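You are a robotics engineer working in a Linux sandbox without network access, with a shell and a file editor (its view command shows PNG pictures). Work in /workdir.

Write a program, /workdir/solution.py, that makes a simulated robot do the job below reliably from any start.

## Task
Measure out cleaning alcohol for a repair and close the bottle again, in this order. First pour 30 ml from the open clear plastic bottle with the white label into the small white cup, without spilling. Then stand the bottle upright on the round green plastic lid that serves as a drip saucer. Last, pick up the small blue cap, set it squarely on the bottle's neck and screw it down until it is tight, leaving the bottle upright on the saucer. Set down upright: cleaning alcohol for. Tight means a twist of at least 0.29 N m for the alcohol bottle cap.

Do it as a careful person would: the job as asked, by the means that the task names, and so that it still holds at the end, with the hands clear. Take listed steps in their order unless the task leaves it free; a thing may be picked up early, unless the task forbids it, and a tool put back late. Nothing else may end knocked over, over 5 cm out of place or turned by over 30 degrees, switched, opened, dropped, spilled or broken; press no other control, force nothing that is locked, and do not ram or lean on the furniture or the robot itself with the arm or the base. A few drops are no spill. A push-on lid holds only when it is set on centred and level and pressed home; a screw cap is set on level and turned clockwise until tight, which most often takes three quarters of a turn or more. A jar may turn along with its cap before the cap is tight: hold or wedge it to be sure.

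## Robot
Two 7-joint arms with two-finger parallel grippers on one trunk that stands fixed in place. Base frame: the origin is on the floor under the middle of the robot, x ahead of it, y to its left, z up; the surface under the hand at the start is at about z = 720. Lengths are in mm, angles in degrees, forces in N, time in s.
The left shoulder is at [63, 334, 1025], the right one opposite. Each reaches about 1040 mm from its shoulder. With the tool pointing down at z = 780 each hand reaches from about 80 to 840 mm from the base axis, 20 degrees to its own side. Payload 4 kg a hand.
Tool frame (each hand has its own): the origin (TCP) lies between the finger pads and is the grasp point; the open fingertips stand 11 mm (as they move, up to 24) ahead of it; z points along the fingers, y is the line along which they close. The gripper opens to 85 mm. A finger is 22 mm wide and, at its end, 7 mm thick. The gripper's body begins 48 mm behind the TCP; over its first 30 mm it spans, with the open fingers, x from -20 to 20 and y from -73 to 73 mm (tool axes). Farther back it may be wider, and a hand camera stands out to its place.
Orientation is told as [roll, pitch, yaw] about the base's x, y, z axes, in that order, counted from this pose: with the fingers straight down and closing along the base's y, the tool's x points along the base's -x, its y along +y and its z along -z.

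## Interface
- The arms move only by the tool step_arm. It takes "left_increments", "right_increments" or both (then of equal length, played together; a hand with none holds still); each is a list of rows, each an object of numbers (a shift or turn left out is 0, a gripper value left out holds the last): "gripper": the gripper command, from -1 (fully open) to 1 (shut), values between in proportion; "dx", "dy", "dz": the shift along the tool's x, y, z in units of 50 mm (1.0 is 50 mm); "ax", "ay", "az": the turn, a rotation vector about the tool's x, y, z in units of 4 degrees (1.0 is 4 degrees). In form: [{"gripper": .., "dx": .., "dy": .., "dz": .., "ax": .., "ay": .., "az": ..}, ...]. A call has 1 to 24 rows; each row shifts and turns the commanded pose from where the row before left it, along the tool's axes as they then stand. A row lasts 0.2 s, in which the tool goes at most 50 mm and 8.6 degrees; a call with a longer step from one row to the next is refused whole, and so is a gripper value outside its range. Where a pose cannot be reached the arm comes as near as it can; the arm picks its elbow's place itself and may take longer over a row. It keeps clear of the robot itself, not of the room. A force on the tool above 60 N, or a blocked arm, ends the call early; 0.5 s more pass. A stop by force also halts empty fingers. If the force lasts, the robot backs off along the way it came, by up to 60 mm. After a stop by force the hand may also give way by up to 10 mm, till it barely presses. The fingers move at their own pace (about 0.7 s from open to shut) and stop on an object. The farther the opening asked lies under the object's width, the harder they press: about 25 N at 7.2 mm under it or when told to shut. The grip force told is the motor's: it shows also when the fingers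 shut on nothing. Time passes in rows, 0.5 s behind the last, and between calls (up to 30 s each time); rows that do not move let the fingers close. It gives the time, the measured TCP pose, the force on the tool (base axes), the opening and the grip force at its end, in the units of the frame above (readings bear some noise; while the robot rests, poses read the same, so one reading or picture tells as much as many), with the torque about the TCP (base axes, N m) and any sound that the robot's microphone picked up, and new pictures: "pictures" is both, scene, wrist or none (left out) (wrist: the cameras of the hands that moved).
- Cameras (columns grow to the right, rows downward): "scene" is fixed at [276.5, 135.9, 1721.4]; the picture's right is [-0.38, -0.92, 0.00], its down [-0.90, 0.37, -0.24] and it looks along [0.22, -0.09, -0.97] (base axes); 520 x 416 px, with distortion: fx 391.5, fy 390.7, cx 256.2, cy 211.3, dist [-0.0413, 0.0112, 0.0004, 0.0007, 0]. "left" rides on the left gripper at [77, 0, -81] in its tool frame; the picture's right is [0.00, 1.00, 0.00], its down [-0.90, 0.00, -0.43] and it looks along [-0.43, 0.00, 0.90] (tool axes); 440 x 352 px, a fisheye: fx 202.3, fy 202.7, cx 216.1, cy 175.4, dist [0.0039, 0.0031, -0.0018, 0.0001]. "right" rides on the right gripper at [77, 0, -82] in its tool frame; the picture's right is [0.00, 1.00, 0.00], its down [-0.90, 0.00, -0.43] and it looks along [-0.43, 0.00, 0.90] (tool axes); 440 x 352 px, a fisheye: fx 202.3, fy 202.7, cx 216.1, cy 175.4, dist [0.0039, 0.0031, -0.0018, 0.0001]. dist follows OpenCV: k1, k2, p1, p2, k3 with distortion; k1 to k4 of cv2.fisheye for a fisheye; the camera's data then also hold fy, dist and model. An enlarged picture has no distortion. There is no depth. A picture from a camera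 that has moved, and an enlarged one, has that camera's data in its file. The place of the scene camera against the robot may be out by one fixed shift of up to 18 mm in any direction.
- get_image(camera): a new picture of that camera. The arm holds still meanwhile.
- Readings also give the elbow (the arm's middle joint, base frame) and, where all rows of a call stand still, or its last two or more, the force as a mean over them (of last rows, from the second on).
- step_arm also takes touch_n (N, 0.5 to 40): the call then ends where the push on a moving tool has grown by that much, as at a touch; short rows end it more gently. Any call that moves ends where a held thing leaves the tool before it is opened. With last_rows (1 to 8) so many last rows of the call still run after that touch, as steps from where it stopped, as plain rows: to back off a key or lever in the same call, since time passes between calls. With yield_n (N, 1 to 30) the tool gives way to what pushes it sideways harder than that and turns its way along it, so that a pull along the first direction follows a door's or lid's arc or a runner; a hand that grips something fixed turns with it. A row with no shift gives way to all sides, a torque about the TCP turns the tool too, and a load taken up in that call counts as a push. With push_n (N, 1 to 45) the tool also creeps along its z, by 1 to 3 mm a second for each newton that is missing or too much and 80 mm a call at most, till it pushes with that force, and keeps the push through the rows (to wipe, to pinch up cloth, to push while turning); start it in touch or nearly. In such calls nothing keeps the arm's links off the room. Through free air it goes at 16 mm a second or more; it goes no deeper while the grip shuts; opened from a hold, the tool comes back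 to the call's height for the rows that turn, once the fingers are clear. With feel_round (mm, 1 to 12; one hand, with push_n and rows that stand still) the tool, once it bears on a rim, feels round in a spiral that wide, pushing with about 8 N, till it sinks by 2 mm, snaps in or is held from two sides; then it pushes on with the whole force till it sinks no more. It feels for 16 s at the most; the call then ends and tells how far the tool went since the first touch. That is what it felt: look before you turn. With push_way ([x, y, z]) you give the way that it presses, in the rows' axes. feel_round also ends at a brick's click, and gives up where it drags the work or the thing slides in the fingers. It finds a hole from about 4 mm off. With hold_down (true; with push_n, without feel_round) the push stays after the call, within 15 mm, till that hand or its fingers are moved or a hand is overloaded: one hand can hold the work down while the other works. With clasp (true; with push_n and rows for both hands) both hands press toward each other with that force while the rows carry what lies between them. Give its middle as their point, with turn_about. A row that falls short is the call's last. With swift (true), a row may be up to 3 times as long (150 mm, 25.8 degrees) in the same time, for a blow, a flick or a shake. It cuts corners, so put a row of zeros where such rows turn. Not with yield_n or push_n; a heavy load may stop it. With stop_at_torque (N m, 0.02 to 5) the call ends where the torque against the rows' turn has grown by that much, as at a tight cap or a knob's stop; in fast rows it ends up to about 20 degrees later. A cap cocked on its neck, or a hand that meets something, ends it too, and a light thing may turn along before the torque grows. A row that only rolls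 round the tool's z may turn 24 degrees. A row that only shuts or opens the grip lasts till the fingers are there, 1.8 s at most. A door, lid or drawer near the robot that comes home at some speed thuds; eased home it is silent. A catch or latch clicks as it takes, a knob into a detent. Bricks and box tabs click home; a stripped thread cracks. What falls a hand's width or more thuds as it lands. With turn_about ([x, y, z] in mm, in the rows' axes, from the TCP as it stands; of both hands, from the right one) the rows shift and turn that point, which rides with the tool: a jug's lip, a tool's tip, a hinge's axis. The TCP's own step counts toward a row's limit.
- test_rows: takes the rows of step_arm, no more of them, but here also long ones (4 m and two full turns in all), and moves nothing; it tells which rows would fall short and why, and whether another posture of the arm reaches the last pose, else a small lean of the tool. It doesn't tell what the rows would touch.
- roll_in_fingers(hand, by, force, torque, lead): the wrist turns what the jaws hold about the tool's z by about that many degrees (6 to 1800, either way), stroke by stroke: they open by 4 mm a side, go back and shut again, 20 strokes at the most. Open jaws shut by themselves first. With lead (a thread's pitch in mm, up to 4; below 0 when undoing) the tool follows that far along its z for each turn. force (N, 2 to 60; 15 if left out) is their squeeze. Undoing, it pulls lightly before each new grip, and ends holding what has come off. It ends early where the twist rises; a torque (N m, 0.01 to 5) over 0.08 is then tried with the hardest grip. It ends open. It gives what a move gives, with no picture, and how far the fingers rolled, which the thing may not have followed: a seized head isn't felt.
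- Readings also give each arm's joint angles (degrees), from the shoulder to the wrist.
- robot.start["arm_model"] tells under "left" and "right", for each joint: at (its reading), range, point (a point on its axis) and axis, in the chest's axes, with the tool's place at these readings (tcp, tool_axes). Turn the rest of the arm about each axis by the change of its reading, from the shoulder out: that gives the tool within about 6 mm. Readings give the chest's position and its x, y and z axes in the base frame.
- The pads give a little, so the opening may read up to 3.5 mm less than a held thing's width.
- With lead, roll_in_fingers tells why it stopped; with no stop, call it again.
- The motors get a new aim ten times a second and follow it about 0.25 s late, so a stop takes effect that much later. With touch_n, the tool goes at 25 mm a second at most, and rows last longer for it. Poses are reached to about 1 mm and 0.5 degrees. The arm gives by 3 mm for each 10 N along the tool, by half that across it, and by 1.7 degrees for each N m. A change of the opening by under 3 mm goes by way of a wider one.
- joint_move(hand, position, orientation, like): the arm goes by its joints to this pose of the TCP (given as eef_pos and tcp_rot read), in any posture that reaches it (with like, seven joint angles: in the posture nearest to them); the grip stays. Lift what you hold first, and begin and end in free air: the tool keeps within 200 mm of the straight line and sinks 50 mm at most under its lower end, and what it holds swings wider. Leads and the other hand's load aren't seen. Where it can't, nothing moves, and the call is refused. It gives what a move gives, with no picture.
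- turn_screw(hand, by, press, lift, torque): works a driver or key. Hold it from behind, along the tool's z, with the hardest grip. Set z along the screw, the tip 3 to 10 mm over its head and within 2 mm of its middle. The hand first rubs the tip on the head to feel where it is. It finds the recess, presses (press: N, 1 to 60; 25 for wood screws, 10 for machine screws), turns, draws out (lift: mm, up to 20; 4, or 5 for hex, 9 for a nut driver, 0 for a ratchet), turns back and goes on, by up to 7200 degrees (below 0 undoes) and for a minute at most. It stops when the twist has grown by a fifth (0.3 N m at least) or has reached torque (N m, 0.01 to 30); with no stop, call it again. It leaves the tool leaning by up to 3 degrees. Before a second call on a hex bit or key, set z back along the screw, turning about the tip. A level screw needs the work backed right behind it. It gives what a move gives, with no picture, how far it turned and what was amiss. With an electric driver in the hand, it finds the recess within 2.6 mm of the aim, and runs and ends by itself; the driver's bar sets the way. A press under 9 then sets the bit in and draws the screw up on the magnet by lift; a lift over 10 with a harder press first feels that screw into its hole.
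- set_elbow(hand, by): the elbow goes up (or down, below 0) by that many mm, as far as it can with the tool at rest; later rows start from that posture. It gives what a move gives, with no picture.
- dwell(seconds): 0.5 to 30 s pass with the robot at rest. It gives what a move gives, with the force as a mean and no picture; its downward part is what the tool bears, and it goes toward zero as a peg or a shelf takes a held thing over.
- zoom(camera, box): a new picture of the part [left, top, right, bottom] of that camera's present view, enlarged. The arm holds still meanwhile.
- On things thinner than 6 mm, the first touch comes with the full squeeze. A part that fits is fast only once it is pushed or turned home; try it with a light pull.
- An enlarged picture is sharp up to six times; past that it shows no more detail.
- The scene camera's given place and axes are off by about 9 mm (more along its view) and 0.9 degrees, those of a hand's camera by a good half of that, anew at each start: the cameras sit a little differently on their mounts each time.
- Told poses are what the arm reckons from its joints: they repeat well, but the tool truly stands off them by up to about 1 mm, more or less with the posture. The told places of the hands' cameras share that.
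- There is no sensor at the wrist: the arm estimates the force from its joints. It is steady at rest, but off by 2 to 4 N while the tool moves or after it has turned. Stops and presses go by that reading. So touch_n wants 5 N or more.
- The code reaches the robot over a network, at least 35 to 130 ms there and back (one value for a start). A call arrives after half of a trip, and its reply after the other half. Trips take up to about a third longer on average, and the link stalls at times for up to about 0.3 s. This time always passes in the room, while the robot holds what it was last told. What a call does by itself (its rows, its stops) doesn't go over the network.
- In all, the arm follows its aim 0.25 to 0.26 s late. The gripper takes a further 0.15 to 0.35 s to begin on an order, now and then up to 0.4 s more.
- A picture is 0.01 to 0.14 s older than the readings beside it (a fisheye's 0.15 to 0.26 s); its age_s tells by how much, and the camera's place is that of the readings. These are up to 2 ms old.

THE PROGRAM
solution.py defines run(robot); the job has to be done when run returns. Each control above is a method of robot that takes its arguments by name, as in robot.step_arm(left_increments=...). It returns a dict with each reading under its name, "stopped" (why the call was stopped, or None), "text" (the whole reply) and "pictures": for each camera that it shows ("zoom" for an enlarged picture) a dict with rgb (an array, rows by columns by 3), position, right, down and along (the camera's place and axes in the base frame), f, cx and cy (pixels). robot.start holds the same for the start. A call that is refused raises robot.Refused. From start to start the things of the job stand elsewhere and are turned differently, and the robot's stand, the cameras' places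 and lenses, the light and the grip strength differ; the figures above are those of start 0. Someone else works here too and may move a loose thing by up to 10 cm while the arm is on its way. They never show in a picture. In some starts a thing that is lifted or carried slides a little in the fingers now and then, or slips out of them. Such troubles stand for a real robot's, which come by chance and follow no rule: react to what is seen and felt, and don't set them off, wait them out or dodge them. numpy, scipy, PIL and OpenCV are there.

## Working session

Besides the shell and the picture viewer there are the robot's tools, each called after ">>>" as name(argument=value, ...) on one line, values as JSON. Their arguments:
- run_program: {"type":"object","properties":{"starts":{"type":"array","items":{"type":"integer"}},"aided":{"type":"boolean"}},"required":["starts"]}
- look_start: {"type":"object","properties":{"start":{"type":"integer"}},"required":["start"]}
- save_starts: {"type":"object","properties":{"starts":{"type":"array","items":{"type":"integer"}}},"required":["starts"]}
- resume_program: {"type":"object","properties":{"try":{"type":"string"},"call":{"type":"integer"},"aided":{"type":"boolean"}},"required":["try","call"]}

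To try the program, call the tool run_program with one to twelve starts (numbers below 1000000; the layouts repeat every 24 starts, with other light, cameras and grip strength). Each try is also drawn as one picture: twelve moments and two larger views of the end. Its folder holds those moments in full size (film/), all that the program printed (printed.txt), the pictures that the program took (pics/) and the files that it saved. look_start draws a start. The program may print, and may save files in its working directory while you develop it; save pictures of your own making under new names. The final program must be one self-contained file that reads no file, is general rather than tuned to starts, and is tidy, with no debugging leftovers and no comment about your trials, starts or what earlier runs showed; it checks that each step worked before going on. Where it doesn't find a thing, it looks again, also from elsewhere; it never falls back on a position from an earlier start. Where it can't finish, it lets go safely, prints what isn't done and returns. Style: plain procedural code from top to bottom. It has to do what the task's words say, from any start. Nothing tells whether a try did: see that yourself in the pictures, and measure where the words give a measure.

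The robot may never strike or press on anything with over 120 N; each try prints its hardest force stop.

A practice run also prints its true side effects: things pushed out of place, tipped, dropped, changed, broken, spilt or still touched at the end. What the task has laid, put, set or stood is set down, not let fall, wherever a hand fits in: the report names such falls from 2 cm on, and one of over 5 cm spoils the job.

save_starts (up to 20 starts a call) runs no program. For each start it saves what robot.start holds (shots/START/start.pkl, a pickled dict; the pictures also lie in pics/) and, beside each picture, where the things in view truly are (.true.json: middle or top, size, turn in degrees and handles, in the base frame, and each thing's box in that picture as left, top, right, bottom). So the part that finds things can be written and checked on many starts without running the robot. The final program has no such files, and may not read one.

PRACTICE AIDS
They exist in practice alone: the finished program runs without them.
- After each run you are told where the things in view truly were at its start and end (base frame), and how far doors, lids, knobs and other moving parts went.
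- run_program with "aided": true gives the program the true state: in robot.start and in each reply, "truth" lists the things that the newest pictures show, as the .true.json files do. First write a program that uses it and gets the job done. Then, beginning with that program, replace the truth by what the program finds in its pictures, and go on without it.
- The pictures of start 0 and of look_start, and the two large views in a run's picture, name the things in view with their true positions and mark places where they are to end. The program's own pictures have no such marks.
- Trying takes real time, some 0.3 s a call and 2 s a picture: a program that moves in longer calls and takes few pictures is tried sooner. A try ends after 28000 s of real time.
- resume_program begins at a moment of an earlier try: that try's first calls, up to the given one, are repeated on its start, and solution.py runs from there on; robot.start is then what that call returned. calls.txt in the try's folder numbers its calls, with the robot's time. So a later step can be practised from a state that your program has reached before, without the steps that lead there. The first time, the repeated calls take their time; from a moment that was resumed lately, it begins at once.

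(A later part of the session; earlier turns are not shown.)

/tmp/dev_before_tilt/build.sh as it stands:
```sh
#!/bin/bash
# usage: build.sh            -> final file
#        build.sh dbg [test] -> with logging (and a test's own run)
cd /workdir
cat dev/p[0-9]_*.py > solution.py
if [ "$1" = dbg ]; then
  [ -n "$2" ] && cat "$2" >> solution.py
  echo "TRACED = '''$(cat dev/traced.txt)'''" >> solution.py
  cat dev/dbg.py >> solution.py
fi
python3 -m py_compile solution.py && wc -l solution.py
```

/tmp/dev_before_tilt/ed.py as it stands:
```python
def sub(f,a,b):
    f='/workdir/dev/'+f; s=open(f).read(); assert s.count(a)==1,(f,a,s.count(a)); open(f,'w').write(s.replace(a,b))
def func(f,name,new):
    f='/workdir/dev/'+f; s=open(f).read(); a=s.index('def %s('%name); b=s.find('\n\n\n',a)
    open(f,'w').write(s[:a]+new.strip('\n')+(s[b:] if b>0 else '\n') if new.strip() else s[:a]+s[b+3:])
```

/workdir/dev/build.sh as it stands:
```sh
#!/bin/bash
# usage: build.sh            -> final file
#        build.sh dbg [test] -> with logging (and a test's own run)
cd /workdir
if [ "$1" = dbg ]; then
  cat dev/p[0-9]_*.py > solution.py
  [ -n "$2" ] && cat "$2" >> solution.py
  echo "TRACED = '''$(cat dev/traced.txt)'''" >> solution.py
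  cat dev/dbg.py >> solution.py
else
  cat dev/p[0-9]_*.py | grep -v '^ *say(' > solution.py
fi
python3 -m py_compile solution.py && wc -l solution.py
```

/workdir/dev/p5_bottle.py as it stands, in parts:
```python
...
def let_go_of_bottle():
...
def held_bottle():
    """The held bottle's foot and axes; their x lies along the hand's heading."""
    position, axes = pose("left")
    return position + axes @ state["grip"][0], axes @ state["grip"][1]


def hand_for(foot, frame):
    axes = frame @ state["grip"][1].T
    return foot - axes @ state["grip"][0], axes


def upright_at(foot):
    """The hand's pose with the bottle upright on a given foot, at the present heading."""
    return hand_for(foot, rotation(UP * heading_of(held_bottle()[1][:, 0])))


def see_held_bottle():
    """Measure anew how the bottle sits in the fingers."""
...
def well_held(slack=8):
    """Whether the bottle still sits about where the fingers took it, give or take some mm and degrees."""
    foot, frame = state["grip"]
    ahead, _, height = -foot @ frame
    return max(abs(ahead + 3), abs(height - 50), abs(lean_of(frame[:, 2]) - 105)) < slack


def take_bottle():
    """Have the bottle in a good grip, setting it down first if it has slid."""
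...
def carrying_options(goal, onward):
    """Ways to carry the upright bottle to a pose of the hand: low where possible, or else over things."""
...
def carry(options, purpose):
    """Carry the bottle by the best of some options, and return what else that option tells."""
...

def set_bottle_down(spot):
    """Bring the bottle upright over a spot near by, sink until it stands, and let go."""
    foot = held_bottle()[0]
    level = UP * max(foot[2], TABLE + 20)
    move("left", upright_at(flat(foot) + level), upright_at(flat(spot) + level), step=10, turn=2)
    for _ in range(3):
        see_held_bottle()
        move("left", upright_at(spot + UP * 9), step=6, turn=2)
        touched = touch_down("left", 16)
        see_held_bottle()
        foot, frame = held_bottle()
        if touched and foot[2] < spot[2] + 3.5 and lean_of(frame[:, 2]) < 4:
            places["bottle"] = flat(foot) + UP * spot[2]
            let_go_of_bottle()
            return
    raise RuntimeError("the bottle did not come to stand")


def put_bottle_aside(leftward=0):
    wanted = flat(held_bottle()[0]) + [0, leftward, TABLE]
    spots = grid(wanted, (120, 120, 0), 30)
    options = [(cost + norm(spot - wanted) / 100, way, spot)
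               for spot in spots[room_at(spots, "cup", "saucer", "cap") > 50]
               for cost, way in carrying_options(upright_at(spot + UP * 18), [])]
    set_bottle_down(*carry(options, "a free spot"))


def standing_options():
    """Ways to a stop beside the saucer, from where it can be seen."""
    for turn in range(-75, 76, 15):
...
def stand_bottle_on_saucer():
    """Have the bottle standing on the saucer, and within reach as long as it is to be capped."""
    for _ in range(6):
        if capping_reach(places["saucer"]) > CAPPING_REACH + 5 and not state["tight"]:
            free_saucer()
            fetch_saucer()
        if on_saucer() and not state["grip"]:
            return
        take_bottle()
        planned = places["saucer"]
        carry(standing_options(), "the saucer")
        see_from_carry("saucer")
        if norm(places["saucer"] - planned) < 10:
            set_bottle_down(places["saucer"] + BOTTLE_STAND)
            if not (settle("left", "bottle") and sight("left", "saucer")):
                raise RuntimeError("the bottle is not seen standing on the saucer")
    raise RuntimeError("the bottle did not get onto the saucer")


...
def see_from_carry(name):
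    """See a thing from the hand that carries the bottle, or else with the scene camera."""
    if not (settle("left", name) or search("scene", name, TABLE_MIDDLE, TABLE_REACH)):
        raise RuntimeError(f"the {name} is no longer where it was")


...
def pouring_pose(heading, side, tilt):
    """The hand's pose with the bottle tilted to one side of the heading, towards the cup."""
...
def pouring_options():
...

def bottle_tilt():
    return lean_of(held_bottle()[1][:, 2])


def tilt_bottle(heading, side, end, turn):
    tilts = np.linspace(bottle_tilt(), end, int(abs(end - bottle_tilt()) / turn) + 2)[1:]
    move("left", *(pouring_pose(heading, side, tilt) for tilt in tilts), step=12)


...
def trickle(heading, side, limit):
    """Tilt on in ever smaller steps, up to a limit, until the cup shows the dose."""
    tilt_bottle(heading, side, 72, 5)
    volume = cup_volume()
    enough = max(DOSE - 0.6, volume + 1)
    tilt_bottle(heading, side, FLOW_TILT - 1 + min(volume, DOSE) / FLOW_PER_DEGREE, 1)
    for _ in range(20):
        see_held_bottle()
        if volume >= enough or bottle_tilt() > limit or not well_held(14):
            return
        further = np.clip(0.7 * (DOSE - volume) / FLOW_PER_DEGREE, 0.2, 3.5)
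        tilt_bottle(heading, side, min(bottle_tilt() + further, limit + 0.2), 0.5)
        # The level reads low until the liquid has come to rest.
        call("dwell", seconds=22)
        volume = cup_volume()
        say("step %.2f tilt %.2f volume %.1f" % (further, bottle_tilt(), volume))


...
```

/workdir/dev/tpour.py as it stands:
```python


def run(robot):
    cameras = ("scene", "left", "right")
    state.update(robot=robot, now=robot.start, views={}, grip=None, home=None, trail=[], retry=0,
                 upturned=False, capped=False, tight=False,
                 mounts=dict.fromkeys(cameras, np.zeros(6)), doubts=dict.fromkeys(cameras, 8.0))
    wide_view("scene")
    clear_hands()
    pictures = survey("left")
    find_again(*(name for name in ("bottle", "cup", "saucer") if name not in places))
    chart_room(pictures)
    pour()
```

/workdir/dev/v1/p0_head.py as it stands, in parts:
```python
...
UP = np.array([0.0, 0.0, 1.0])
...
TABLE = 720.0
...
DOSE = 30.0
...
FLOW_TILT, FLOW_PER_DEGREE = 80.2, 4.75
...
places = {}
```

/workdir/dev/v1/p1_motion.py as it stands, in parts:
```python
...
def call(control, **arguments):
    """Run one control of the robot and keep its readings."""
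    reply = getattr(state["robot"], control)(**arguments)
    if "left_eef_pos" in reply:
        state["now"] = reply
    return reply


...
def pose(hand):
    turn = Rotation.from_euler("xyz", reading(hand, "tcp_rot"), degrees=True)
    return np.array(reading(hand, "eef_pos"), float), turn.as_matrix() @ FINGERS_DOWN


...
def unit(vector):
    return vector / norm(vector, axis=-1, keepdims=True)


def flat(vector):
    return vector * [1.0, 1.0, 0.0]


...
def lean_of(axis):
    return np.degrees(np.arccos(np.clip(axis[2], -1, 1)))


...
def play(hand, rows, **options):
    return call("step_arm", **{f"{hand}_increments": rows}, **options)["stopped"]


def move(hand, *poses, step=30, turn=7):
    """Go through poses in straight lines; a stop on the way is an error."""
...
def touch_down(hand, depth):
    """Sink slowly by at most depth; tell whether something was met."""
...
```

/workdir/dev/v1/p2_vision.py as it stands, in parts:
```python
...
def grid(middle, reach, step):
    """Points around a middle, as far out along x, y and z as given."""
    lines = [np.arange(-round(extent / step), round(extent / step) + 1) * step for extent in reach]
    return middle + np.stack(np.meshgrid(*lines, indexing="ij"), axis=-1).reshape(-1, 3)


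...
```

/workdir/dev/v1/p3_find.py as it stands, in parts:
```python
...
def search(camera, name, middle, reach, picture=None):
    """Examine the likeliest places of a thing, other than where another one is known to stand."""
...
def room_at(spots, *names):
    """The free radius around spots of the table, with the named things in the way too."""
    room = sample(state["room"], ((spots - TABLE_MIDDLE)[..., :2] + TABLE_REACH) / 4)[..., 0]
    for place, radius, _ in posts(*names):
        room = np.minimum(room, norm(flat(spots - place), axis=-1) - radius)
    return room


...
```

>>> run_program(starts=[48,51,55,50,58,53], aided=true)

```text
start 48: the program ran to its end; ended at 247 s after 109 calls; force stops 0; side effects: alcohol is still touched; picture: runs/047_start48/film.png
truly, at the start (base frame, mm): cleaning alcohol bottle middle [400.0, 193.0, 777.0], turned 6.0 degrees; parts washing cup middle [651.0, 241.0, 745.0], turned -153.0 degrees; green plastic lid middle [748.0, 26.0, 724.0], turned 176.0 degrees; alcohol bottle cap middle [550.0, -105.0, 721.0], turned 90.0 degrees; glass fuse middle [500.0, -255.0, 723.0], turned 100.0 degrees; blackened fuse middle [550.0, -255.0, 723.0], turned 100.0 degrees
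truly, at the end (base frame, mm): cleaning alcohol bottle middle [662.0, 350.0, 795.0], turned 65.0 degrees; parts washing cup middle [651.0, 241.0, 745.0], turned -153.0 degrees; green plastic lid middle [748.0, 26.0, 724.0], turned 176.0 degrees; dusting brush middle [548.0, -415.0, 724.0], turned 10.0 degrees; sorting tray middle [430.0, -540.0, 731.0], turned 90.0 degrees; grey 9 V battery middle [578.0, -500.0, 728.0], turned -180.0 degrees; blue 9 V battery middle [578.0, -540.0, 728.0], turned -180.0 degrees; spares drawer middle [456.0, 220.0, 556.0], slid to 0.0 (shut 0.0, open 280.0); glass fuse middle [500.0, -255.0, 723.0], turned 100.0 degrees; blackened fuse middle [550.0, -255.0, 723.0], turned 100.0 degrees
truly, parts that move: spares drawer slides from 0 (shut) to 280 (open) mm: 0 at the start, 0 to 0 on the way, 0 at the end
The cup holds 28.0 ml.

start 51: the program ran to its end; ended at 158 s after 133 calls; force stops 0; side effects: alcohol is still touched; picture: runs/047_start51/film.png
truly, at the start (base frame, mm): cleaning alcohol bottle middle [405.0, -212.0, 777.0], turned -64.0 degrees; parts washing cup middle [552.0, 176.0, 745.0], turned -50.0 degrees; green plastic lid middle [602.0, 36.0, 724.0], turned -139.0 degrees; blackened fuse middle [455.0, -350.0, 723.0], turned 100.0 degrees; alcohol bottle cap middle [455.0, -200.0, 721.0], turned 90.0 degrees; dusting brush middle [498.0, -465.0, 724.0], turned 10.0 degrees; grey 9 V battery middle [528.0, -550.0, 728.0], turned -180.0 degrees; sorting tray middle [380.0, -590.0, 731.0], turned 90.0 degrees; blue 9 V battery middle [528.0, -590.0, 728.0], turned -180.0 degrees
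truly, at the end (base frame, mm): cleaning alcohol bottle middle [603.0, 248.0, 777.0], turned 0.0 degrees; parts washing cup middle [591.0, 142.0, 745.0], turned -50.0 degrees; green plastic lid middle [602.0, 36.0, 724.0], turned -139.0 degrees; dusting brush middle [498.0, -465.0, 724.0], turned 10.0 degrees; grey 9 V battery middle [528.0, -550.0, 728.0], turned -180.0 degrees; blue 9 V battery middle [528.0, -590.0, 728.0], turned -180.0 degrees; sorting tray middle [380.0, -590.0, 731.0], turned 90.0 degrees; spares drawer middle [406.0, 170.0, 556.0], slid to 0.0 (shut 0.0, open 280.0); alcohol bottle cap middle [455.0, -200.0, 721.0], turned 90.0 degrees
truly, parts that move: spares drawer slides from 0 (shut) to 280 (open) mm: 0 at the start, 0 to 0 on the way, 0 at the end
e
    set_bottle_down(*carry(options, "a free spot"))
    ~~~~~~~~~~~~~~~^^^^^^^^^^^^^^^^^^^^^^^^^^^^^^^^
  File "solution.py", line 1623, in g
    r = f(*a, **k)
  File "solution.py", line 1031, in set_bottle_down
    move("left", upright_at(flat(foot) + level), upright_at(flat(spot) + level), step=10, turn=2)
    ~~~~^^^^^^^^^^^^^^^^^^^^^^^^^^^^^^^^^^^^^^^^^^^^^^^^^^^^^^^^^^^^^^^^^^^^^^^^^^^^^^^^^^^^^^^^^
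  File "solution.py", line 182, in move
    raise RuntimeError(stopped)
RuntimeError: stopped in row 4 (left hand): the held thing left the tool; the commanded pose is now the measured one

start 55: the program ran to its end; ended at 176 s after 104 calls; force stops 0; side effects: alcohol is still touched; picture: runs/047_start55/film.png
truly, at the start (base frame, mm): cleaning alcohol bottle middle [342.0, -88.0, 777.0], turned 106.0 degrees; parts washing cup middle [462.0, 93.0, 745.0], turned -110.0 degrees; green plastic lid middle [668.0, -93.0, 724.0], turned 161.0 degrees; blackened fuse middle [362.0, -300.0, 723.0], turned 100.0 degrees; dusting brush middle [498.0, -415.0, 724.0], turned 10.0 degrees; glass fuse middle [312.0, -300.0, 723.0], turned 100.0 degrees; alcohol bottle cap middle [362.0, -150.0, 721.0], turned 90.0 degrees; grey 9 V battery middle [528.0, -500.0, 728.0], turned -180.0 degrees; blue 9 V battery middle [528.0, -540.0, 728.0], turned -180.0 degrees; sorting tray middle [380.0, -540.0, 731.0], turned 90.0 degrees
truly, at the end (base frame, mm): cleaning alcohol bottle middle [370.0, 153.0, 796.0], turned 118.0 degrees; parts washing cup middle [462.0, 93.0, 745.0], turned -110.0 degrees; green plastic lid middle [668.0, -93.0, 724.0], turned 161.0 degrees; spares drawer middle [406.0, 220.0, 556.0], slid to 0.0 (shut 0.0, open 280.0); dusting brush middle [498.0, -415.0, 724.0], turned 10.0 degrees; grey 9 V battery middle [528.0, -500.0, 728.0], turned -180.0 degrees; alcohol bottle cap middle [362.0, -150.0, 721.0], turned 90.0 degrees; blue 9 V battery middle [528.0, -540.0, 728.0], turned -180.0 degrees; sorting tray middle [380.0, -540.0, 731.0], turned 90.0 degrees; blackened fuse middle [362.0, -300.0, 723.0],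 turned 100.0 degrees; glass fuse middle [312.0, -300.0, 723.0], turned 100.0 degrees
truly, parts that move: spares drawer slides from 0 (shut) to 280 (open) mm: 0 at the start, 0 to 0 on the way, 0 at the end; tool drawer slides from 0 (shut) to 280 (open) mm: 0 at the start, 0 to 0 on the way, 0 at the end
The cup holds 31.3 ml.

start 50: the program ran to its end; ended at 189 s after 99 calls; force stops 0; side effects: alcohol is still touched; picture: runs/047_start50/film.png
truly, at the start (base frame, mm): cleaning alcohol bottle middle [488.0, 195.0, 777.0], turned 130.0 degrees; parts washing cup middle [649.0, 183.0, 745.0], turned 58.0 degrees; green plastic lid middle [926.0, 74.0, 724.0], turned 48.0 degrees; alcohol bottle cap middle [600.0, -43.0, 721.0], turned 90.0 degrees; blackened fuse middle [600.0, -193.0, 723.0], turned 100.0 degrees; dusting brush middle [598.0, -365.0, 724.0], turned 10.0 degrees
truly, at the end (base frame, mm): cleaning alcohol bottle middle [698.0, 281.0, 793.0], turned 158.0 degrees; parts washing cup middle [649.0, 183.0, 745.0], turned 58.0 degrees; green plastic lid middle [926.0, 74.0, 724.0], turned 48.0 degrees; spares drawer middle [506.0, 270.0, 556.0], slid to 0.0 (shut 0.0, open 280.0); sorting tray middle [480.0, -490.0, 731.0], turned 90.0 degrees; grey 9 V battery middle [628.0, -450.0, 728.0], turned -180.0 degrees; dusting brush middle [598.0, -365.0, 724.0], turned 10.0 degrees; blue 9 V battery middle [628.0, -490.0, 728.0], turned -180.0 degrees; alcohol bottle cap middle [600.0, -43.0, 721.0], turned 90.0 degrees; blackened fuse middle [600.0, -193.0, 723.0], turned 100.0 degrees
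truly, parts that move: spares drawer slides from 0 (shut) to 280 (open) mm: 0 at the start, 0 to 0 on the way, 0 at the end
The cup holds 30.3 ml.

start 58: the program ran to its end; ended at 285 s after 208 calls; force stops 0; side effects: alcohol is still touched; picture: runs/047_start58/film.png
truly, at the start (base frame, mm): cleaning alcohol bottle middle [448.0, 0.0, 777.0], turned -8.0 degrees; parts washing cup middle [588.0, 377.0, 745.0], turned 9.0 degrees; green plastic lid middle [845.0, 36.0, 724.0], turned -13.0 degrees; alcohol bottle cap middle [634.0, -100.0, 721.0], turned 90.0 degrees; blackened fuse middle [634.0, -250.0, 723.0], turned 100.0 degrees; dusting brush middle [498.0, -365.0, 724.0], turned 10.0 degrees
truly, at the end (base frame, mm): cleaning alcohol bottle middle [647.0, 285.0, 797.0], turned 38.0 degrees; parts washing cup middle [588.0, 377.0, 745.0], turned 9.0 degrees; green plastic lid middle [845.0, 36.0, 724.0], turned -13.0 degrees; grey 9 V battery middle [528.0, -450.0, 728.0], turned -180.0 degrees; blue 9 V battery middle [528.0, -490.0, 728.0], turned -180.0 degrees; dusting brush middle [498.0, -365.0, 724.0], turned 10.0 degrees; sorting tray middle [380.0, -490.0, 731.0], turned 90.0 degrees; spares drawer middle [406.0, 270.0, 556.0], slid to 0.0 (shut 0.0, open 280.0); alcohol bottle cap middle [634.0, -100.0, 721.0], turned 90.0 degrees; blackened fuse middle [634.0, -250.0, 723.0], turned 100.0 degrees
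truly, parts that move: spares drawer slides from 0 (shut) to 280 (open) mm: 0 at the start, 0 to 0 on the way, 0 at the end; tool drawer slides from 0 (shut) to 280 (open) mm: 0 at the start, 0 to 0 on the way, 0 at the end
The cup holds 32.7 ml.

start 53: the program ran to its end; ended at 249 s after 126 calls; force stops 0; side effects: alcohol is still touched; picture: runs/047_start53/film.png
truly, at the start (base frame, mm): cleaning alcohol bottle middle [299.0, 235.0, 777.0], turned -122.0 degrees; parts washing cup middle [660.0, 317.0, 745.0], turned 6.0 degrees; green plastic lid middle [703.0, 170.0, 724.0], turned 107.0 degrees; alcohol bottle cap middle [500.0, 30.0, 721.0], turned 90.0 degrees
truly, at the end (base frame, mm): cleaning alcohol bottle middle [686.0, 424.0, 797.0], turned -57.0 degrees; parts washing cup middle [660.0, 317.0, 745.0], turned 6.0 degrees; green plastic lid middle [703.0, 170.0, 724.0], turned 107.0 degrees; grey 9 V battery middle [528.0, -450.0, 728.0], turned -180.0 degrees; blue 9 V battery middle [528.0, -490.0, 728.0], turned -180.0 degrees; dusting brush middle [498.0, -365.0, 724.0], turned 10.0 degrees; sorting tray middle [380.0, -490.0, 731.0], turned 90.0 degrees; spares drawer middle [406.0, 270.0, 556.0], slid to 0.0 (shut 0.0, open 280.0); glass fuse middle [450.0, -120.0, 723.0], turned 100.0 degrees; blackened fuse middle [500.0, -120.0, 723.0], turned 100.0 degrees; alcohol bottle cap middle [500.0, 30.0, 721.0], turned 90.0 degrees
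truly, parts that move: spares drawer slides from 0 (shut) to 280 (open) mm: 0 at the start, 0 to 0 on the way, 0 at the end
The cup holds 29.0 ml.
```

```bash
cd /workdir; for d in runs/047*; do echo $d; grep -h "] step \|>> trickle" $d/log.txt | cut -d']' -f2 | cut -c1-50 | tr '\n' '|'; echo; done
```

```text
runs/047_start48
 >> trickle -38.52956869221485 -80 87.147368421052| step 3.50 tilt 82.28 volume 8.0| step 3.24 tilt 85.63 volume 26.6| step 0.49 tilt 86.30 volume 29.0| step 0.20 tilt 86.29 volume 29.0| step 0.20 tilt 86.49 volume 29.4|
runs/047_start50
 >> trickle -59.01432532593705 -80 87.147368421052| step 3.50 tilt 82.74 volume 10.9| step 2.82 tilt 85.35 volume 25.3| step 0.70 tilt 86.39 volume 30.3|
runs/047_start51

runs/047_start53
 >> trickle -46.1797938924027 -80 87.1473684210526| step 3.50 tilt 83.01 volume 13.4| step 2.44 tilt 85.23 volume 23.5| step 0.96 tilt 86.49 volume 29.0| step 0.20 tilt 86.49 volume 29.0| step 0.20 tilt 86.49 volume 29.4|
runs/047_start55
 >> trickle -90.59978780826964 80 87.1473684210526| step 3.50 tilt 82.45 volume 10.1| step 2.94 tilt 85.82 volume 30.3|
runs/047_start58
 >> trickle 64.96099653077695 80 87.14736842105263| step 3.50 tilt 82.93 volume 13.8| step 2.38 tilt 84.92 volume 21.2| step 1.29 tilt 86.96 volume 32.7|
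```

```bash
cd /workdir; grep -A60 ">> take_bottle" runs/047_start51/log.txt | cut -c1-200 | head -75; cat > dev/ttilt.py <<'E'


def pour():
    take_bottle()
    heading, side = carry(pouring_options(), "the cup")
    see_from_carry("cup")
    see_held_bottle()
    move("left", pouring_pose(heading, side, 0), step=10, turn=2)
    for d, n in ((0.1, 25), (0.25, 16)):
        tilt_bottle(heading, side, 66, 5)
        tilt_bottle(heading, side, 74, 2)
        out = [bottle_tilt()]
        call("dwell", seconds=2); out.append(bottle_tilt())
        for _ in range(n):
            spin = unit(np.cross(UP, held_bottle()[1][:, 2])) @ pose("left")[1] * d / 4
            play("left", [dict(zip(("ax", "ay", "az"), spin.tolist()))])
            out.append(bottle_tilt())
        print(side, d, *['%.2f' % x for x in out])
    tilt_bottle(heading, side, 66, 5)
    tilt_bottle(heading, side, 74, 2)
    out = [bottle_tilt()]
    for _ in range(16):
        tilt_bottle(heading, side, bottle_tilt() + 0.25, 1); out.append(bottle_tilt())
    print('abs', *['%.2f' % x for x in out])
E
cat dev/tpour.py >> dev/ttilt.py; dev/build.sh dbg dev/ttilt.py
```

```text
[38 66s] >> take_bottle
[38 66s] >> come_near left bottle 3
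[38 66s] >> set_out left bottle
[43 78s]   fit bottle 0.69 [ 405.  -211.7  718.4] d=287 from guess [-0.9 -0.9] ERR [ 0.   0.3 -1.6]
[45 80s]   fit bottle 0.67 [ 405.3 -212.3  719.6] d=287 from guess [ 0.3 -0.6] ERR [ 0.3 -0.3 -0.4]
[48 82s]   fit bottle 0.67 [ 405.4 -211.2  719.8] d=191 from guess [0.1 1.1] ERR [ 0.4  0.8 -0.2]
[50 84s]   fit bottle 0.66 [ 405.2 -211.7  719.6] d=191 from guess [-0.1 -0.5] ERR [ 0.2  0.3 -0.4]
[53 86s]   fit bottle 0.61 [ 404.4 -211.4  720. ] d=155 from guess [-0.8  0.3] ERR [-0.6  0.6 -0. ]
[55 87s]   fit bottle 0.61 [ 405.4 -211.2  720.1] d=155 from guess [0.9 0.2] ERR [0.4 0.8 0.1]
[60 93s]   held 0.64 slid [ 0.8  0.1 -0.1] swung [ 0.  -0.7 -0. ] tcp in thing [-2.9 -0.  49.9]
[60 93s] >> carry the cup
[68 103s]   held 0.29 slid [ 1.3 -0.1 -3.3] swung [-0.3  0.9  0. ] tcp in thing [-5.1 -0.2 53.2]
[68 103s]   held 0.68 slid [  3.4  -0.  -18.7] swung [-0.  -0.4  0. ] tcp in thing [-5.9  0.  68.7]
[69 103s]   fit cup 0.74 [552.2 176.2 719.3] d=221 from guess [-0.5  0.1] ERR [ 0.2  0.2 -0.7]
[71 105s]   fit cup 0.75 [552.2 176.3 719.4] d=221 from guess [-0.   0.1] ERR [ 0.2  0.3 -0.6]
[72 105s]   held 0.69 slid [-0.1  0.1  0. ] swung [ 0.   0.1 -0. ] tcp in thing [-5.9 -0.  68.6]
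[72 105s] >> take_bottle
[72 105s] >> put_bottle_aside
[72 105s] >> carry a free spot
[78 109s]   held 0.26 slid [0.5 0.4 2.4] swung [ 0.3 -0.1  0. ] tcp in thing [-6.3 -0.  66.3]
[78 109s]   held 0.69 slid [  2.1   0.3 -10. ] swung [ 0.2 -0.9 -0. ] tcp in thing [-6.7 -0.  78.8]
[78 109s] >> set_bottle_down [449.5 209.7 720. ]
[81 111s]   held 0.67 slid [-0.4  0.4  0.1] swung [ 0.2 -0.  -0. ] tcp in thing [-6.2 -0.1 78.7]
[85 115s] stopped: step_arm stopped in row 12 (left hand): the force on the tool changed by as much as was asked; the commanded pose now l
[86 115s]   held 0.68 slid [0.6 0.  0.1] swung [ 0.1 -0.1  0. ] tcp in thing [-6.8  0.2 78.6]
[90 122s] >> come_near left bottle 3
[90 122s] >> set_out left bottle
[98 127s]   fit bottle 0.69 [450.1 210.9 719.9] d=285 from guess [0.8 1. ] ERR [ 1.1 -0.1 -0.1]
[100 129s]   fit bottle 0.69 [449.4 210.4 719.4] d=286 from guess [-0.7 -0.5] ERR [ 0.4 -0.6 -0.6]
[103 131s]   fit bottle 0.69 [449.  210.8 719.8] d=190 from guess [-0.5  0.4] ERR [-0.  -0.2 -0.2]
[105 133s]   fit bottle 0.68 [449.1 210.7 719.6] d=191 from guess [ 0.1 -0.2] ERR [ 0.1 -0.3 -0.4]
[108 134s]   fit bottle 0.59 [449.4 212.2 720.7] d=154 from guess [0.4 1.5] ERR [0.4 1.2 0.7]
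[110 136s]   fit bottle 0.60 [449.  211.8 719.8] d=155 from guess [-0.4 -0.5] ERR [-0.   0.8 -0.2]
[115 142s]   held 0.65 slid [ 1.1  0.3 -0.2] swung [ 0.2 -0.6 -0. ] tcp in thing [-3.4 -0.1 50.4]
[115 142s] >> carry the cup
[121 149s]   held 0.17 slid [ 1.4 -0.5 -0.8] swung [ 0.1 -0.2  0. ] tcp in thing [-4.6  0.6 51.2]
[121 149s]   held 0.70 slid [  5.   -0.4 -18.6] swung [-0.1 -0.5  0. ] tcp in thing [-7.8  0.2 69.1]
[122 149s]   fit cup 0.77 [552.  175.6 719. ] d=222 from guess [-0.1 -0.7] ERR [ 0.  -0.4 -1. ]
[124 152s]   fit cup 0.77 [552.1 175.7 719.1] d=222 from guess [0.  0.1] ERR [ 0.1 -0.3 -0.9]
[125 152s]   held 0.69 slid [ 0.  -0.4  0.1] swung [-0.1 -0.   0. ] tcp in thing [-7.8  0.2 69. ]
[125 152s] >> take_bottle
[125 152s] >> put_bottle_aside
[125 152s] >> carry a free spot
[131 155s]   held 0.21 slid [-1.8 -0.   1.2] swung [-0.1  2.1 -0. ] tcp in thing [-8.5 -0.1 67.5]
[131 155s]   held 0.68 slid [  1.3   0.2 -17.9] swung [-0.  -0.7  0. ] tcp in thing [-8.  -0.2 87. ]
[131 155s] >> set_bottle_down [600.9 249.4 720. ]
[133 158s] stopped: step_arm stopped in row 4 (left hand): the held thing left the tool; the commanded pose is now the measured one
[133 158s] Traceback (most recent call last):
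  File "solution.py", line 1633, in run
    _run(robot)
    ~~~~^^^^^^^
  File "solution.py", line 1562, in run
    pour()
    ~~~~^^
  File "solution.py", line 1171, in pour
    take_bottle()
    ~~~~~~~~~~~^^
  File "solution.py", line 1623, in g
    r = f(*a, **k)
  File "solution.py", line 995, in take_bottle
    put_bottle_aside()
    ~~~~~~~~~~~~~~~~^^
  File "solution.py", line 1623, in g
    r = f(*a, **k)
  File "solution.py", line 1051, in put_bottle_aside
    set_bottle_down(*carry(options, "a free spot"))
    ~~~~~~~~~~~~~~~^^^^^^^^^^^^^^^^^^^^^^^^^^^^^^^^
  File "solution.py", line 1623, in g
    r = f(*a, **k)
  File "solution.py", line 1031, in set_bottle_down
    move("left", upright_at(flat(foot) + level), upright_at(flat(spot) + level), step=10, turn=2)
    ~~~~^^^^^^^^^^^^^^^^^^^^^^^^^^^^^^^^^^^^^^^^^^^^^^^^^^^^^^^^^^^^^^^^^^^^^^^^^^^^^^^^^^^^^^^^^
  File "solution.py", line 182, in move
    raise RuntimeError(stopped)
RuntimeError: stopped in row 4 (left hand): the held thing left the tool; the commanded pose is now the measured one
1662 solution.py
```

>>> run_program(starts=[48,55], aided=true)

```text
start 48: the program ran to its end; ended at 172 s after 155 calls; force stops 0; side effects: alcohol tipped; alcohol is still touched; picture: runs/048_start48/film.png
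truly, at the start (base frame, mm): cleaning alcohol bottle middle [400.0, 193.0, 777.0], turned 6.0 degrees; parts washing cup middle [651.0, 241.0, 745.0], turned -153.0 degrees; green plastic lid middle [748.0, 26.0, 724.0], turned 176.0 degrees; alcohol bottle cap middle [550.0, -105.0, 721.0], turned 90.0 degrees; glass fuse middle [500.0, -255.0, 723.0], turned 100.0 degrees; blackened fuse middle [550.0, -255.0, 723.0], turned 100.0 degrees
truly, at the end (base frame, mm): cleaning alcohol bottle middle [679.0, 292.0, 794.0], turned 90.0 degrees; parts washing cup middle [651.0, 241.0, 745.0], turned -153.0 degrees; green plastic lid middle [748.0, 26.0, 724.0], turned 176.0 degrees; dusting brush middle [548.0, -415.0, 724.0], turned 10.0 degrees; sorting tray middle [430.0, -540.0, 731.0], turned 90.0 degrees; grey 9 V battery middle [578.0, -500.0, 728.0], turned -180.0 degrees; blue 9 V battery middle [578.0, -540.0, 728.0], turned -180.0 degrees; spares drawer middle [456.0, 220.0, 556.0], slid to 0.0 (shut 0.0, open 280.0); glass fuse middle [500.0, -255.0, 723.0], turned 100.0 degrees; blackened fuse middle [550.0, -255.0, 723.0], turned 100.0 degrees; alcohol bottle cap middle [550.0, -105.0, 721.0], turned 90.0 degrees
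truly, parts that move: spares drawer slides from 0 (shut) to 280 (open) mm: 0 at the start, 0 to 0 on the way, 0 at the end
-80 0.1 74.13 74.03 74.03 74.03 74.03 74.52 74.52 74.52 74.70 74.70 75.19 75.17 75.17 75.17 75.17 75.56 75.56 75.56 75.87 75.84 76.21 76.21 76.21 76.21 76.21 76.58 76.70
-80 0.25 73.96 73.96 74.33 74.33 74.93 74.93 75.32 75.32 75.78 75.97 76.43 76.43 76.82 77.01 77.47 77.47 77.47 78.15
abs 73.62 74.01 74.20 74.56 74.54 74.90 75.12 75.30 75.58 75.95 76.26 76.62 76.62 76.99 76.99 77.66 77.66

start 55: the program ran to its end; ended at 215 s after 195 calls; force stops 0; side effects: alcohol tipped; alcohol is still touched; picture: runs/048_start55/film.png
truly, at the start (base frame, mm): cleaning alcohol bottle middle [342.0, -88.0, 777.0], turned 106.0 degrees; parts washing cup middle [462.0, 93.0, 745.0], turned -110.0 degrees; green plastic lid middle [668.0, -93.0, 724.0], turned 161.0 degrees; blackened fuse middle [362.0, -300.0, 723.0], turned 100.0 degrees; dusting brush middle [498.0, -415.0, 724.0], turned 10.0 degrees; glass fuse middle [312.0, -300.0, 723.0], turned 100.0 degrees; alcohol bottle cap middle [362.0, -150.0, 721.0], turned 90.0 degrees; grey 9 V battery middle [528.0, -500.0, 728.0], turned -180.0 degrees; blue 9 V battery middle [528.0, -540.0, 728.0], turned -180.0 degrees; sorting tray middle [380.0, -540.0, 731.0], turned 90.0 degrees
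truly, at the end (base frame, mm): cleaning alcohol bottle middle [406.0, 104.0, 794.0], turned 86.0 degrees; parts washing cup middle [500.0, 89.0, 745.0], turned -105.0 degrees; green plastic lid middle [668.0, -93.0, 724.0], turned 161.0 degrees; spares drawer middle [406.0, 220.0, 556.0], slid to 0.0 (shut 0.0, open 280.0); alcohol bottle cap middle [362.0, -150.0, 721.0], turned 90.0 degrees; dusting brush middle [498.0, -415.0, 724.0], turned 10.0 degrees; grey 9 V battery middle [528.0, -500.0, 728.0], turned -180.0 degrees; blue 9 V battery middle [528.0, -540.0, 728.0], turned -180.0 degrees; sorting tray middle [380.0, -540.0, 731.0], turned 90.0 degrees; blackened fuse middle [362.0, -300.0, 723.0], turned 100.0 degrees; glass fuse middle [312.0, -300.0, 723.0], turned 100.0 degrees
truly, parts that move: spares drawer slides from 0 (shut) to 280 (open) mm: 0 at the start, 0 to 0 on the way, 0 at the end; tool drawer slides from 0 (shut) to 280 (open) mm: 0 at the start, 0 to 0 on the way, 0 at the end
80 0.1 74.02 74.12 74.12 74.12 74.21 74.21 74.53 74.62 75.10 75.20 75.20 75.20 75.44 75.53 75.72 75.88 75.88 75.55 75.93 75.93 75.93 75.93 75.93 76.41 76.41 76.41 76.41
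80 0.25 74.01 74.01 74.01 74.54 74.54 75.02 75.02 75.40 75.40 75.88 76.25 76.25 76.60 76.63 77.25 77.64 77.61 78.09
abs 73.94 74.42 74.47 74.81 74.95 75.28 75.33 75.71 75.68 76.18 76.69 76.66 77.04 77.04 77.57 77.40 77.92
```

View /workdir/runs/047_start51/film.png

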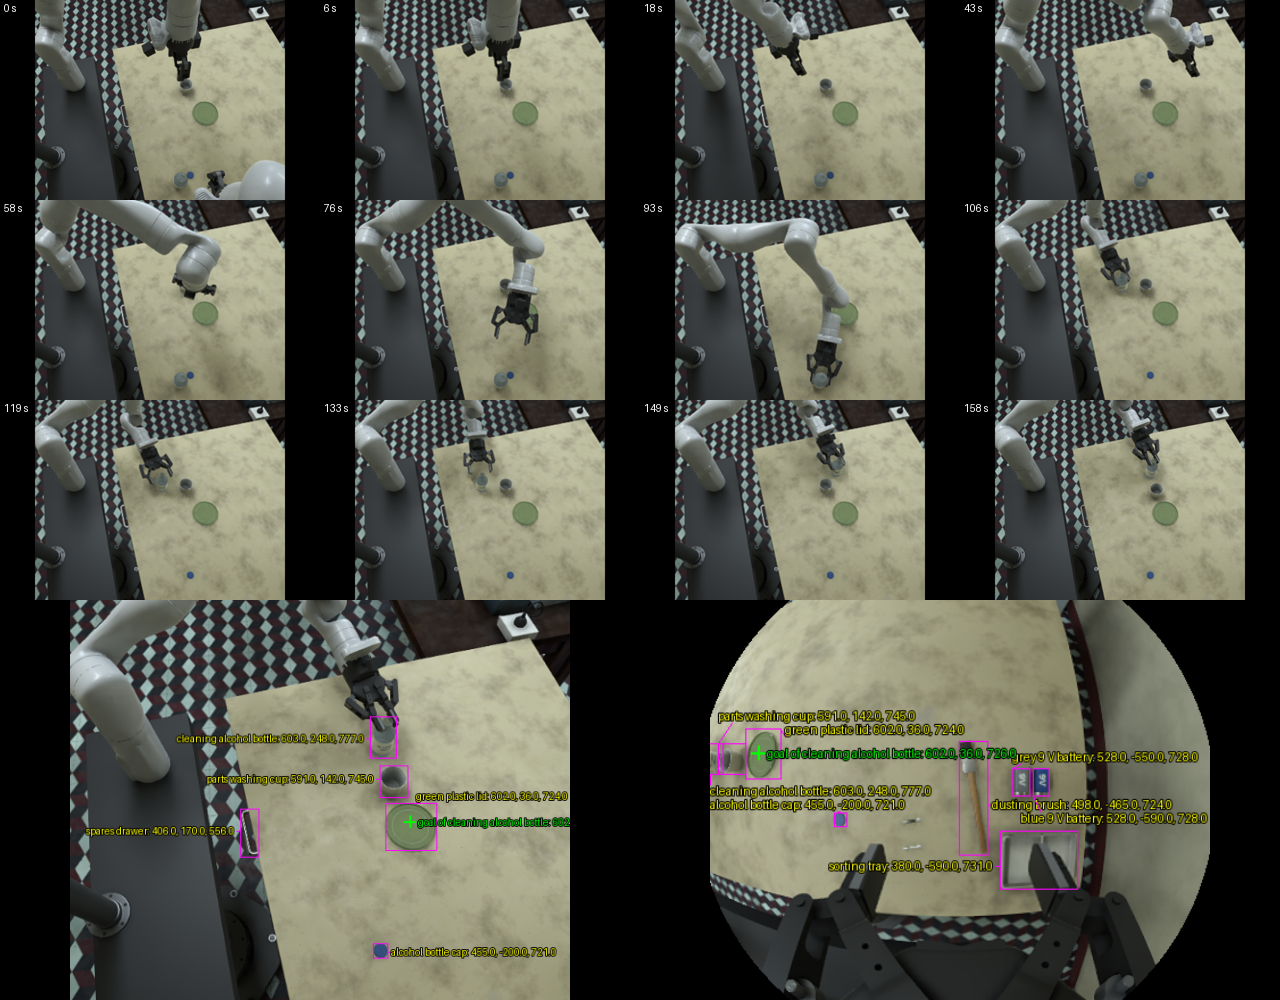

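```bash
cd /workdir; python3 - <<'E'
import re,glob
tot=0
for f in sorted(glob.glob('runs/0[2-4]*/log.txt')):
    last='';ev=[];had=False;lines=open(f).read().splitlines()
    for i,l in enumerate(lines):
        m=re.search(r'>> (carry.*|trickle|set_bottle_down|take_bottle|cup_volume)',l)
        if m: last=m.group(1)
        m=re.search(r'\[(\d+) .*held ([\d.]+) slid \[(.*?)\] swung \[(.*?)\]',l)
        if m:
            had=True
            s=[float(x) for x in m.group(3).split()];w=[float(x) for x in m.group(4).split()]
            if float(m.group(2))>0.45 and (max(map(abs,s))>4 or max(map(abs,w))>2.5): ev.append('%s:%s s%s w%.0f'%(m.group(1),last,[round(x) for x in s],w[1]))
        if 'left hand): the held thing left' in l: ev.append('LEFT '+last)
    tot+=had
    if ev: print(f[5:-8],' | '.join(ev)[:330])
print(tot)
E
```

```text
026_start1 125:carry the cup s[2, 0, -17] w-1 | LEFT set_bottle_down | LEFT set_bottle_down | LEFT set_bottle_down
028_start11 163:cup_volume s[0, 0, 0] w-0 | 167:cup_volume s[0, 0, -1] w1
028_start6 142:cup_volume s[0, -2, -1] w1 | 146:cup_volume s[1, -1, 1] w-1 | 150:cup_volume s[0, -2, -1] w-0 | 158:cup_volume s[0, -1, 2] w-0
028_start9 140:cup_volume s[-1, -1, -3] w-1
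039_start2 145:carry the cup s[6, -1, -18] w-0 | 283:cup_volume s[4, -2, -6] w-4 | 295:cup_volume s[0, -2, -1] w0 | 370:carry the cup s[-1, 0, -13] w-0 | 392:set_bottle_down s[2, -1, -10] w-1 | 535:cup_volume s[0, -1, -6] w-3 | 563:carry a free spot s[0, -1, -4] w-3
040_start13 137:cup_volume s[0, 0, 0] w0
040_start14 115:cup_volume s[0, -2, 0] w0 | 123:cup_volume s[0, -2, 0] w-0
040_start9 162:cup_volume s[0, -1, 0] w0 | 162:cup_volume s[0, -1, 0] w0
041_start10 155:cup_volume s[0, 0, 0] w-0
041_start12 167:cup_volume s[0, 0, 0] w0 | 171:cup_volume s[-1, 1, -1] w0
041_start16 149:cup_volume s[0, -1, 0] w0
041_start18 157:cup_volume s[0, -2, 0] w0 | 165:cup_volume s[0, -1, 0] w0 | 165:cup_volume s[0, -1, 0] w0 | 169:cup_volume s[1, -1, 0] w-0 | 173:cup_volume s[-1, 0, 1] w1
041_start19 180:cup_volume s[0, 1, -1] w0
041_start23 141:cup_volume s[1, 0, 0] w-0 | 157:cup_volume s[0, 0, 0] w-0
041_start4 176:cup_volume s[-1, 0, 0] w0
041_start7 127:cup_volume s[1, 0, 1] w-0 | 131:cup_volume s[0, 0, -1] w0 | 135:cup_volume s[0, 0, 1] w-0 | 139:cup_volume s[-1, 0, -1] w1
044_start48 158:cup_volume s[0, -1, 0] w0 | 188:carry the saucer s[-1, -1, -10] w-3
044_start50 183:cup_volume s[0, 1, 0] w-0
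044_start52 172:cup_volume s[0, -1, 0] w0
044_start55 136:cup_volume s[0, -1, 0] w-0
044_start58 152:cup_volume s[0, 0, 0] w-0 | 156:cup_volume s[0, 0, 1] w-0 | 164:cup_volume s[0, 0, -1] w0 | 194:carry the saucer s[0, 0, -5] w-2
046_start50 83:carry the cup s[0, 0, -1] w0 | 211:cup_volume s[0, 1, 0] w-1
046_start55 232:cup_volume s[0, 0, -7] w-3
047_start50 82:cup_volume s[0, 0, 1] w-0
047_start51 68:carry the cup s[3, 0, -19] w-0 | 78:carry a free spot s[2, 0, -10] w-1 | 121:carry the cup s[5, 0, -19] w-0 | 131:carry a free spot s[1, 0, -18] w-1 | LEFT set_bottle_down | LEFT set_bottle_down
047_start58 67:carry the cup s[2, 0, -18] w-2 | 120:carry the cup s[1, 0, -18] w-1
048_start55 102:carry the cup s[4, 0, -19] w-1
52
```

```bash
cd /workdir; python3 - <<'E'
exec(open('dev/ed.py').read())
f='p5_bottle.py'
sub(f,'enough = max(DOSE - 0.6, volume + 1)','enough = max(DOSE - 1.1, volume + 0.8)')
sub(f,'np.clip(0.7 * (DOSE - volume) / FLOW_PER_DEGREE, 0.2, 3.5)','max((0.62 * (DOSE - volume) - 0.8) / FLOW_PER_DEGREE, 0.15)')
func(f,'set_bottle_down','''
def set_bottle_down(spot):
    """Bring the bottle upright over a spot near by, sink until it stands, and let go."""
    foot = held_bottle()[0]
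    if norm(flat(spot - foot)) > 5:
        level = UP * max(foot[2], TABLE + 20)
        move("left", upright_at(flat(foot) + level), upright_at(flat(spot) + level), step=10, turn=2)
    for _ in range(3):
        see_held_bottle()
        gap = np.clip(held_bottle()[0][2] - spot[2], 3 + bottle_tilt() / 2, 9)
        move("left", upright_at(spot + UP * gap), step=6, turn=2)
        touched = touch_down("left", 16)
        see_held_bottle()
        foot = held_bottle()[0]
        if touched and foot[2] < spot[2] + 3.5 and bottle_tilt() < 4:
            places["bottle"] = flat(foot) + UP * spot[2]
            let_go_of_bottle()
            return
    raise RuntimeError("the bottle did not come to stand")
''')
func(f,'put_bottle_aside','''
def put_bottle_aside(leftward=0):
    """Stand the bottle on the table right below, or so far to the left, or else on a free spot near there."""
    wanted, others = flat(held_bottle()[0]) + [0, leftward, TABLE], ("cup", "saucer", "cap")
    if leftward or room_at(wanted, *others) < 35:
        spots = grid(wanted, (120, 120, 0), 30)
        options = [(cost + norm(spot - wanted) / 100, way, spot) for spot in spots[room_at(spots, *others) > 50]
                   for cost, way in carrying_options(upright_at(spot + UP * 18), [])]
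        wanted = carry(options, "a free spot")[0]
    set_bottle_down(wanted)
''')
func(f,'bottle_tilt','')
sub(f,'def hand_for(foot, frame):','''def bottle_tilt():
    return lean_of(held_bottle()[1][:, 2])


def hand_for(foot, frame):''')
sub(f,'if norm(places["saucer"] - planned) < 10:','if norm(places["saucer"] - planned) < 10 and well_held(12):')
E
grep -n -B3 -A25 "^def trickle" dev/p5_bottle.py; grep -n -B6 -A4 "^def tilt_bottle" dev/p5_bottle.py; dev/build.sh dbg dev/tpour.py
```

```text
243-    return np.pi * (radii[(heights > CUP_FLOOR) & (heights <= level)] ** 2).sum() * 0.25 / 1000
244-
245-
246:def trickle(heading, side, limit):
247-    """Tilt on in ever smaller steps, up to a limit, until the cup shows the dose."""
248-    tilt_bottle(heading, side, 72, 5)
249-    volume = cup_volume()
250-    enough = max(DOSE - 1.1, volume + 0.8)
251-    tilt_bottle(heading, side, FLOW_TILT - 1 + min(volume, DOSE) / FLOW_PER_DEGREE, 1)
252-    for _ in range(20):
253-        see_held_bottle()
254-        if volume >= enough or bottle_tilt() > limit or not well_held(14):
255-            return
256-        further = max((0.62 * (DOSE - volume) - 0.8) / FLOW_PER_DEGREE, 0.15)
257-        tilt_bottle(heading, side, min(bottle_tilt() + further, limit + 0.2), 0.5)
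258-        # The level reads low until the liquid has come to rest.
259-        call("dwell", seconds=22)
260-        volume = cup_volume()
261-        say("step %.2f tilt %.2f volume %.1f" % (further, bottle_tilt(), volume))
262-
263-
264-def pour():
265-    limit = FLOW_TILT + (DOSE + 3) / FLOW_PER_DEGREE
266-    for _ in range(10):
267-        take_bottle()
268-        planned = places["cup"]
269-        heading, side = carry(pouring_options(), "the cup")
270-        see_from_carry("cup")
271-        see_held_bottle()
219-            tilting = [pouring_pose(heading, side, tilt) for tilt in (0, 45, 92)]
220-            ease = rate("left", tilting, [])[0]
221-            for cost, way in carrying_options(tilting[0], []) if ease > 0 else ():
222-                yield cost + abs(turn) / 300 - abs(side) / 50 - ease, way, heading, side
223-
224-
225:def tilt_bottle(heading, side, end, turn):
226-    tilts = np.linspace(bottle_tilt(), end, int(abs(end - bottle_tilt()) / turn) + 2)[1:]
227-    move("left", *(pouring_pose(heading, side, tilt) for tilt in tilts), step=12)
228-
229-
1642 solution.py
```

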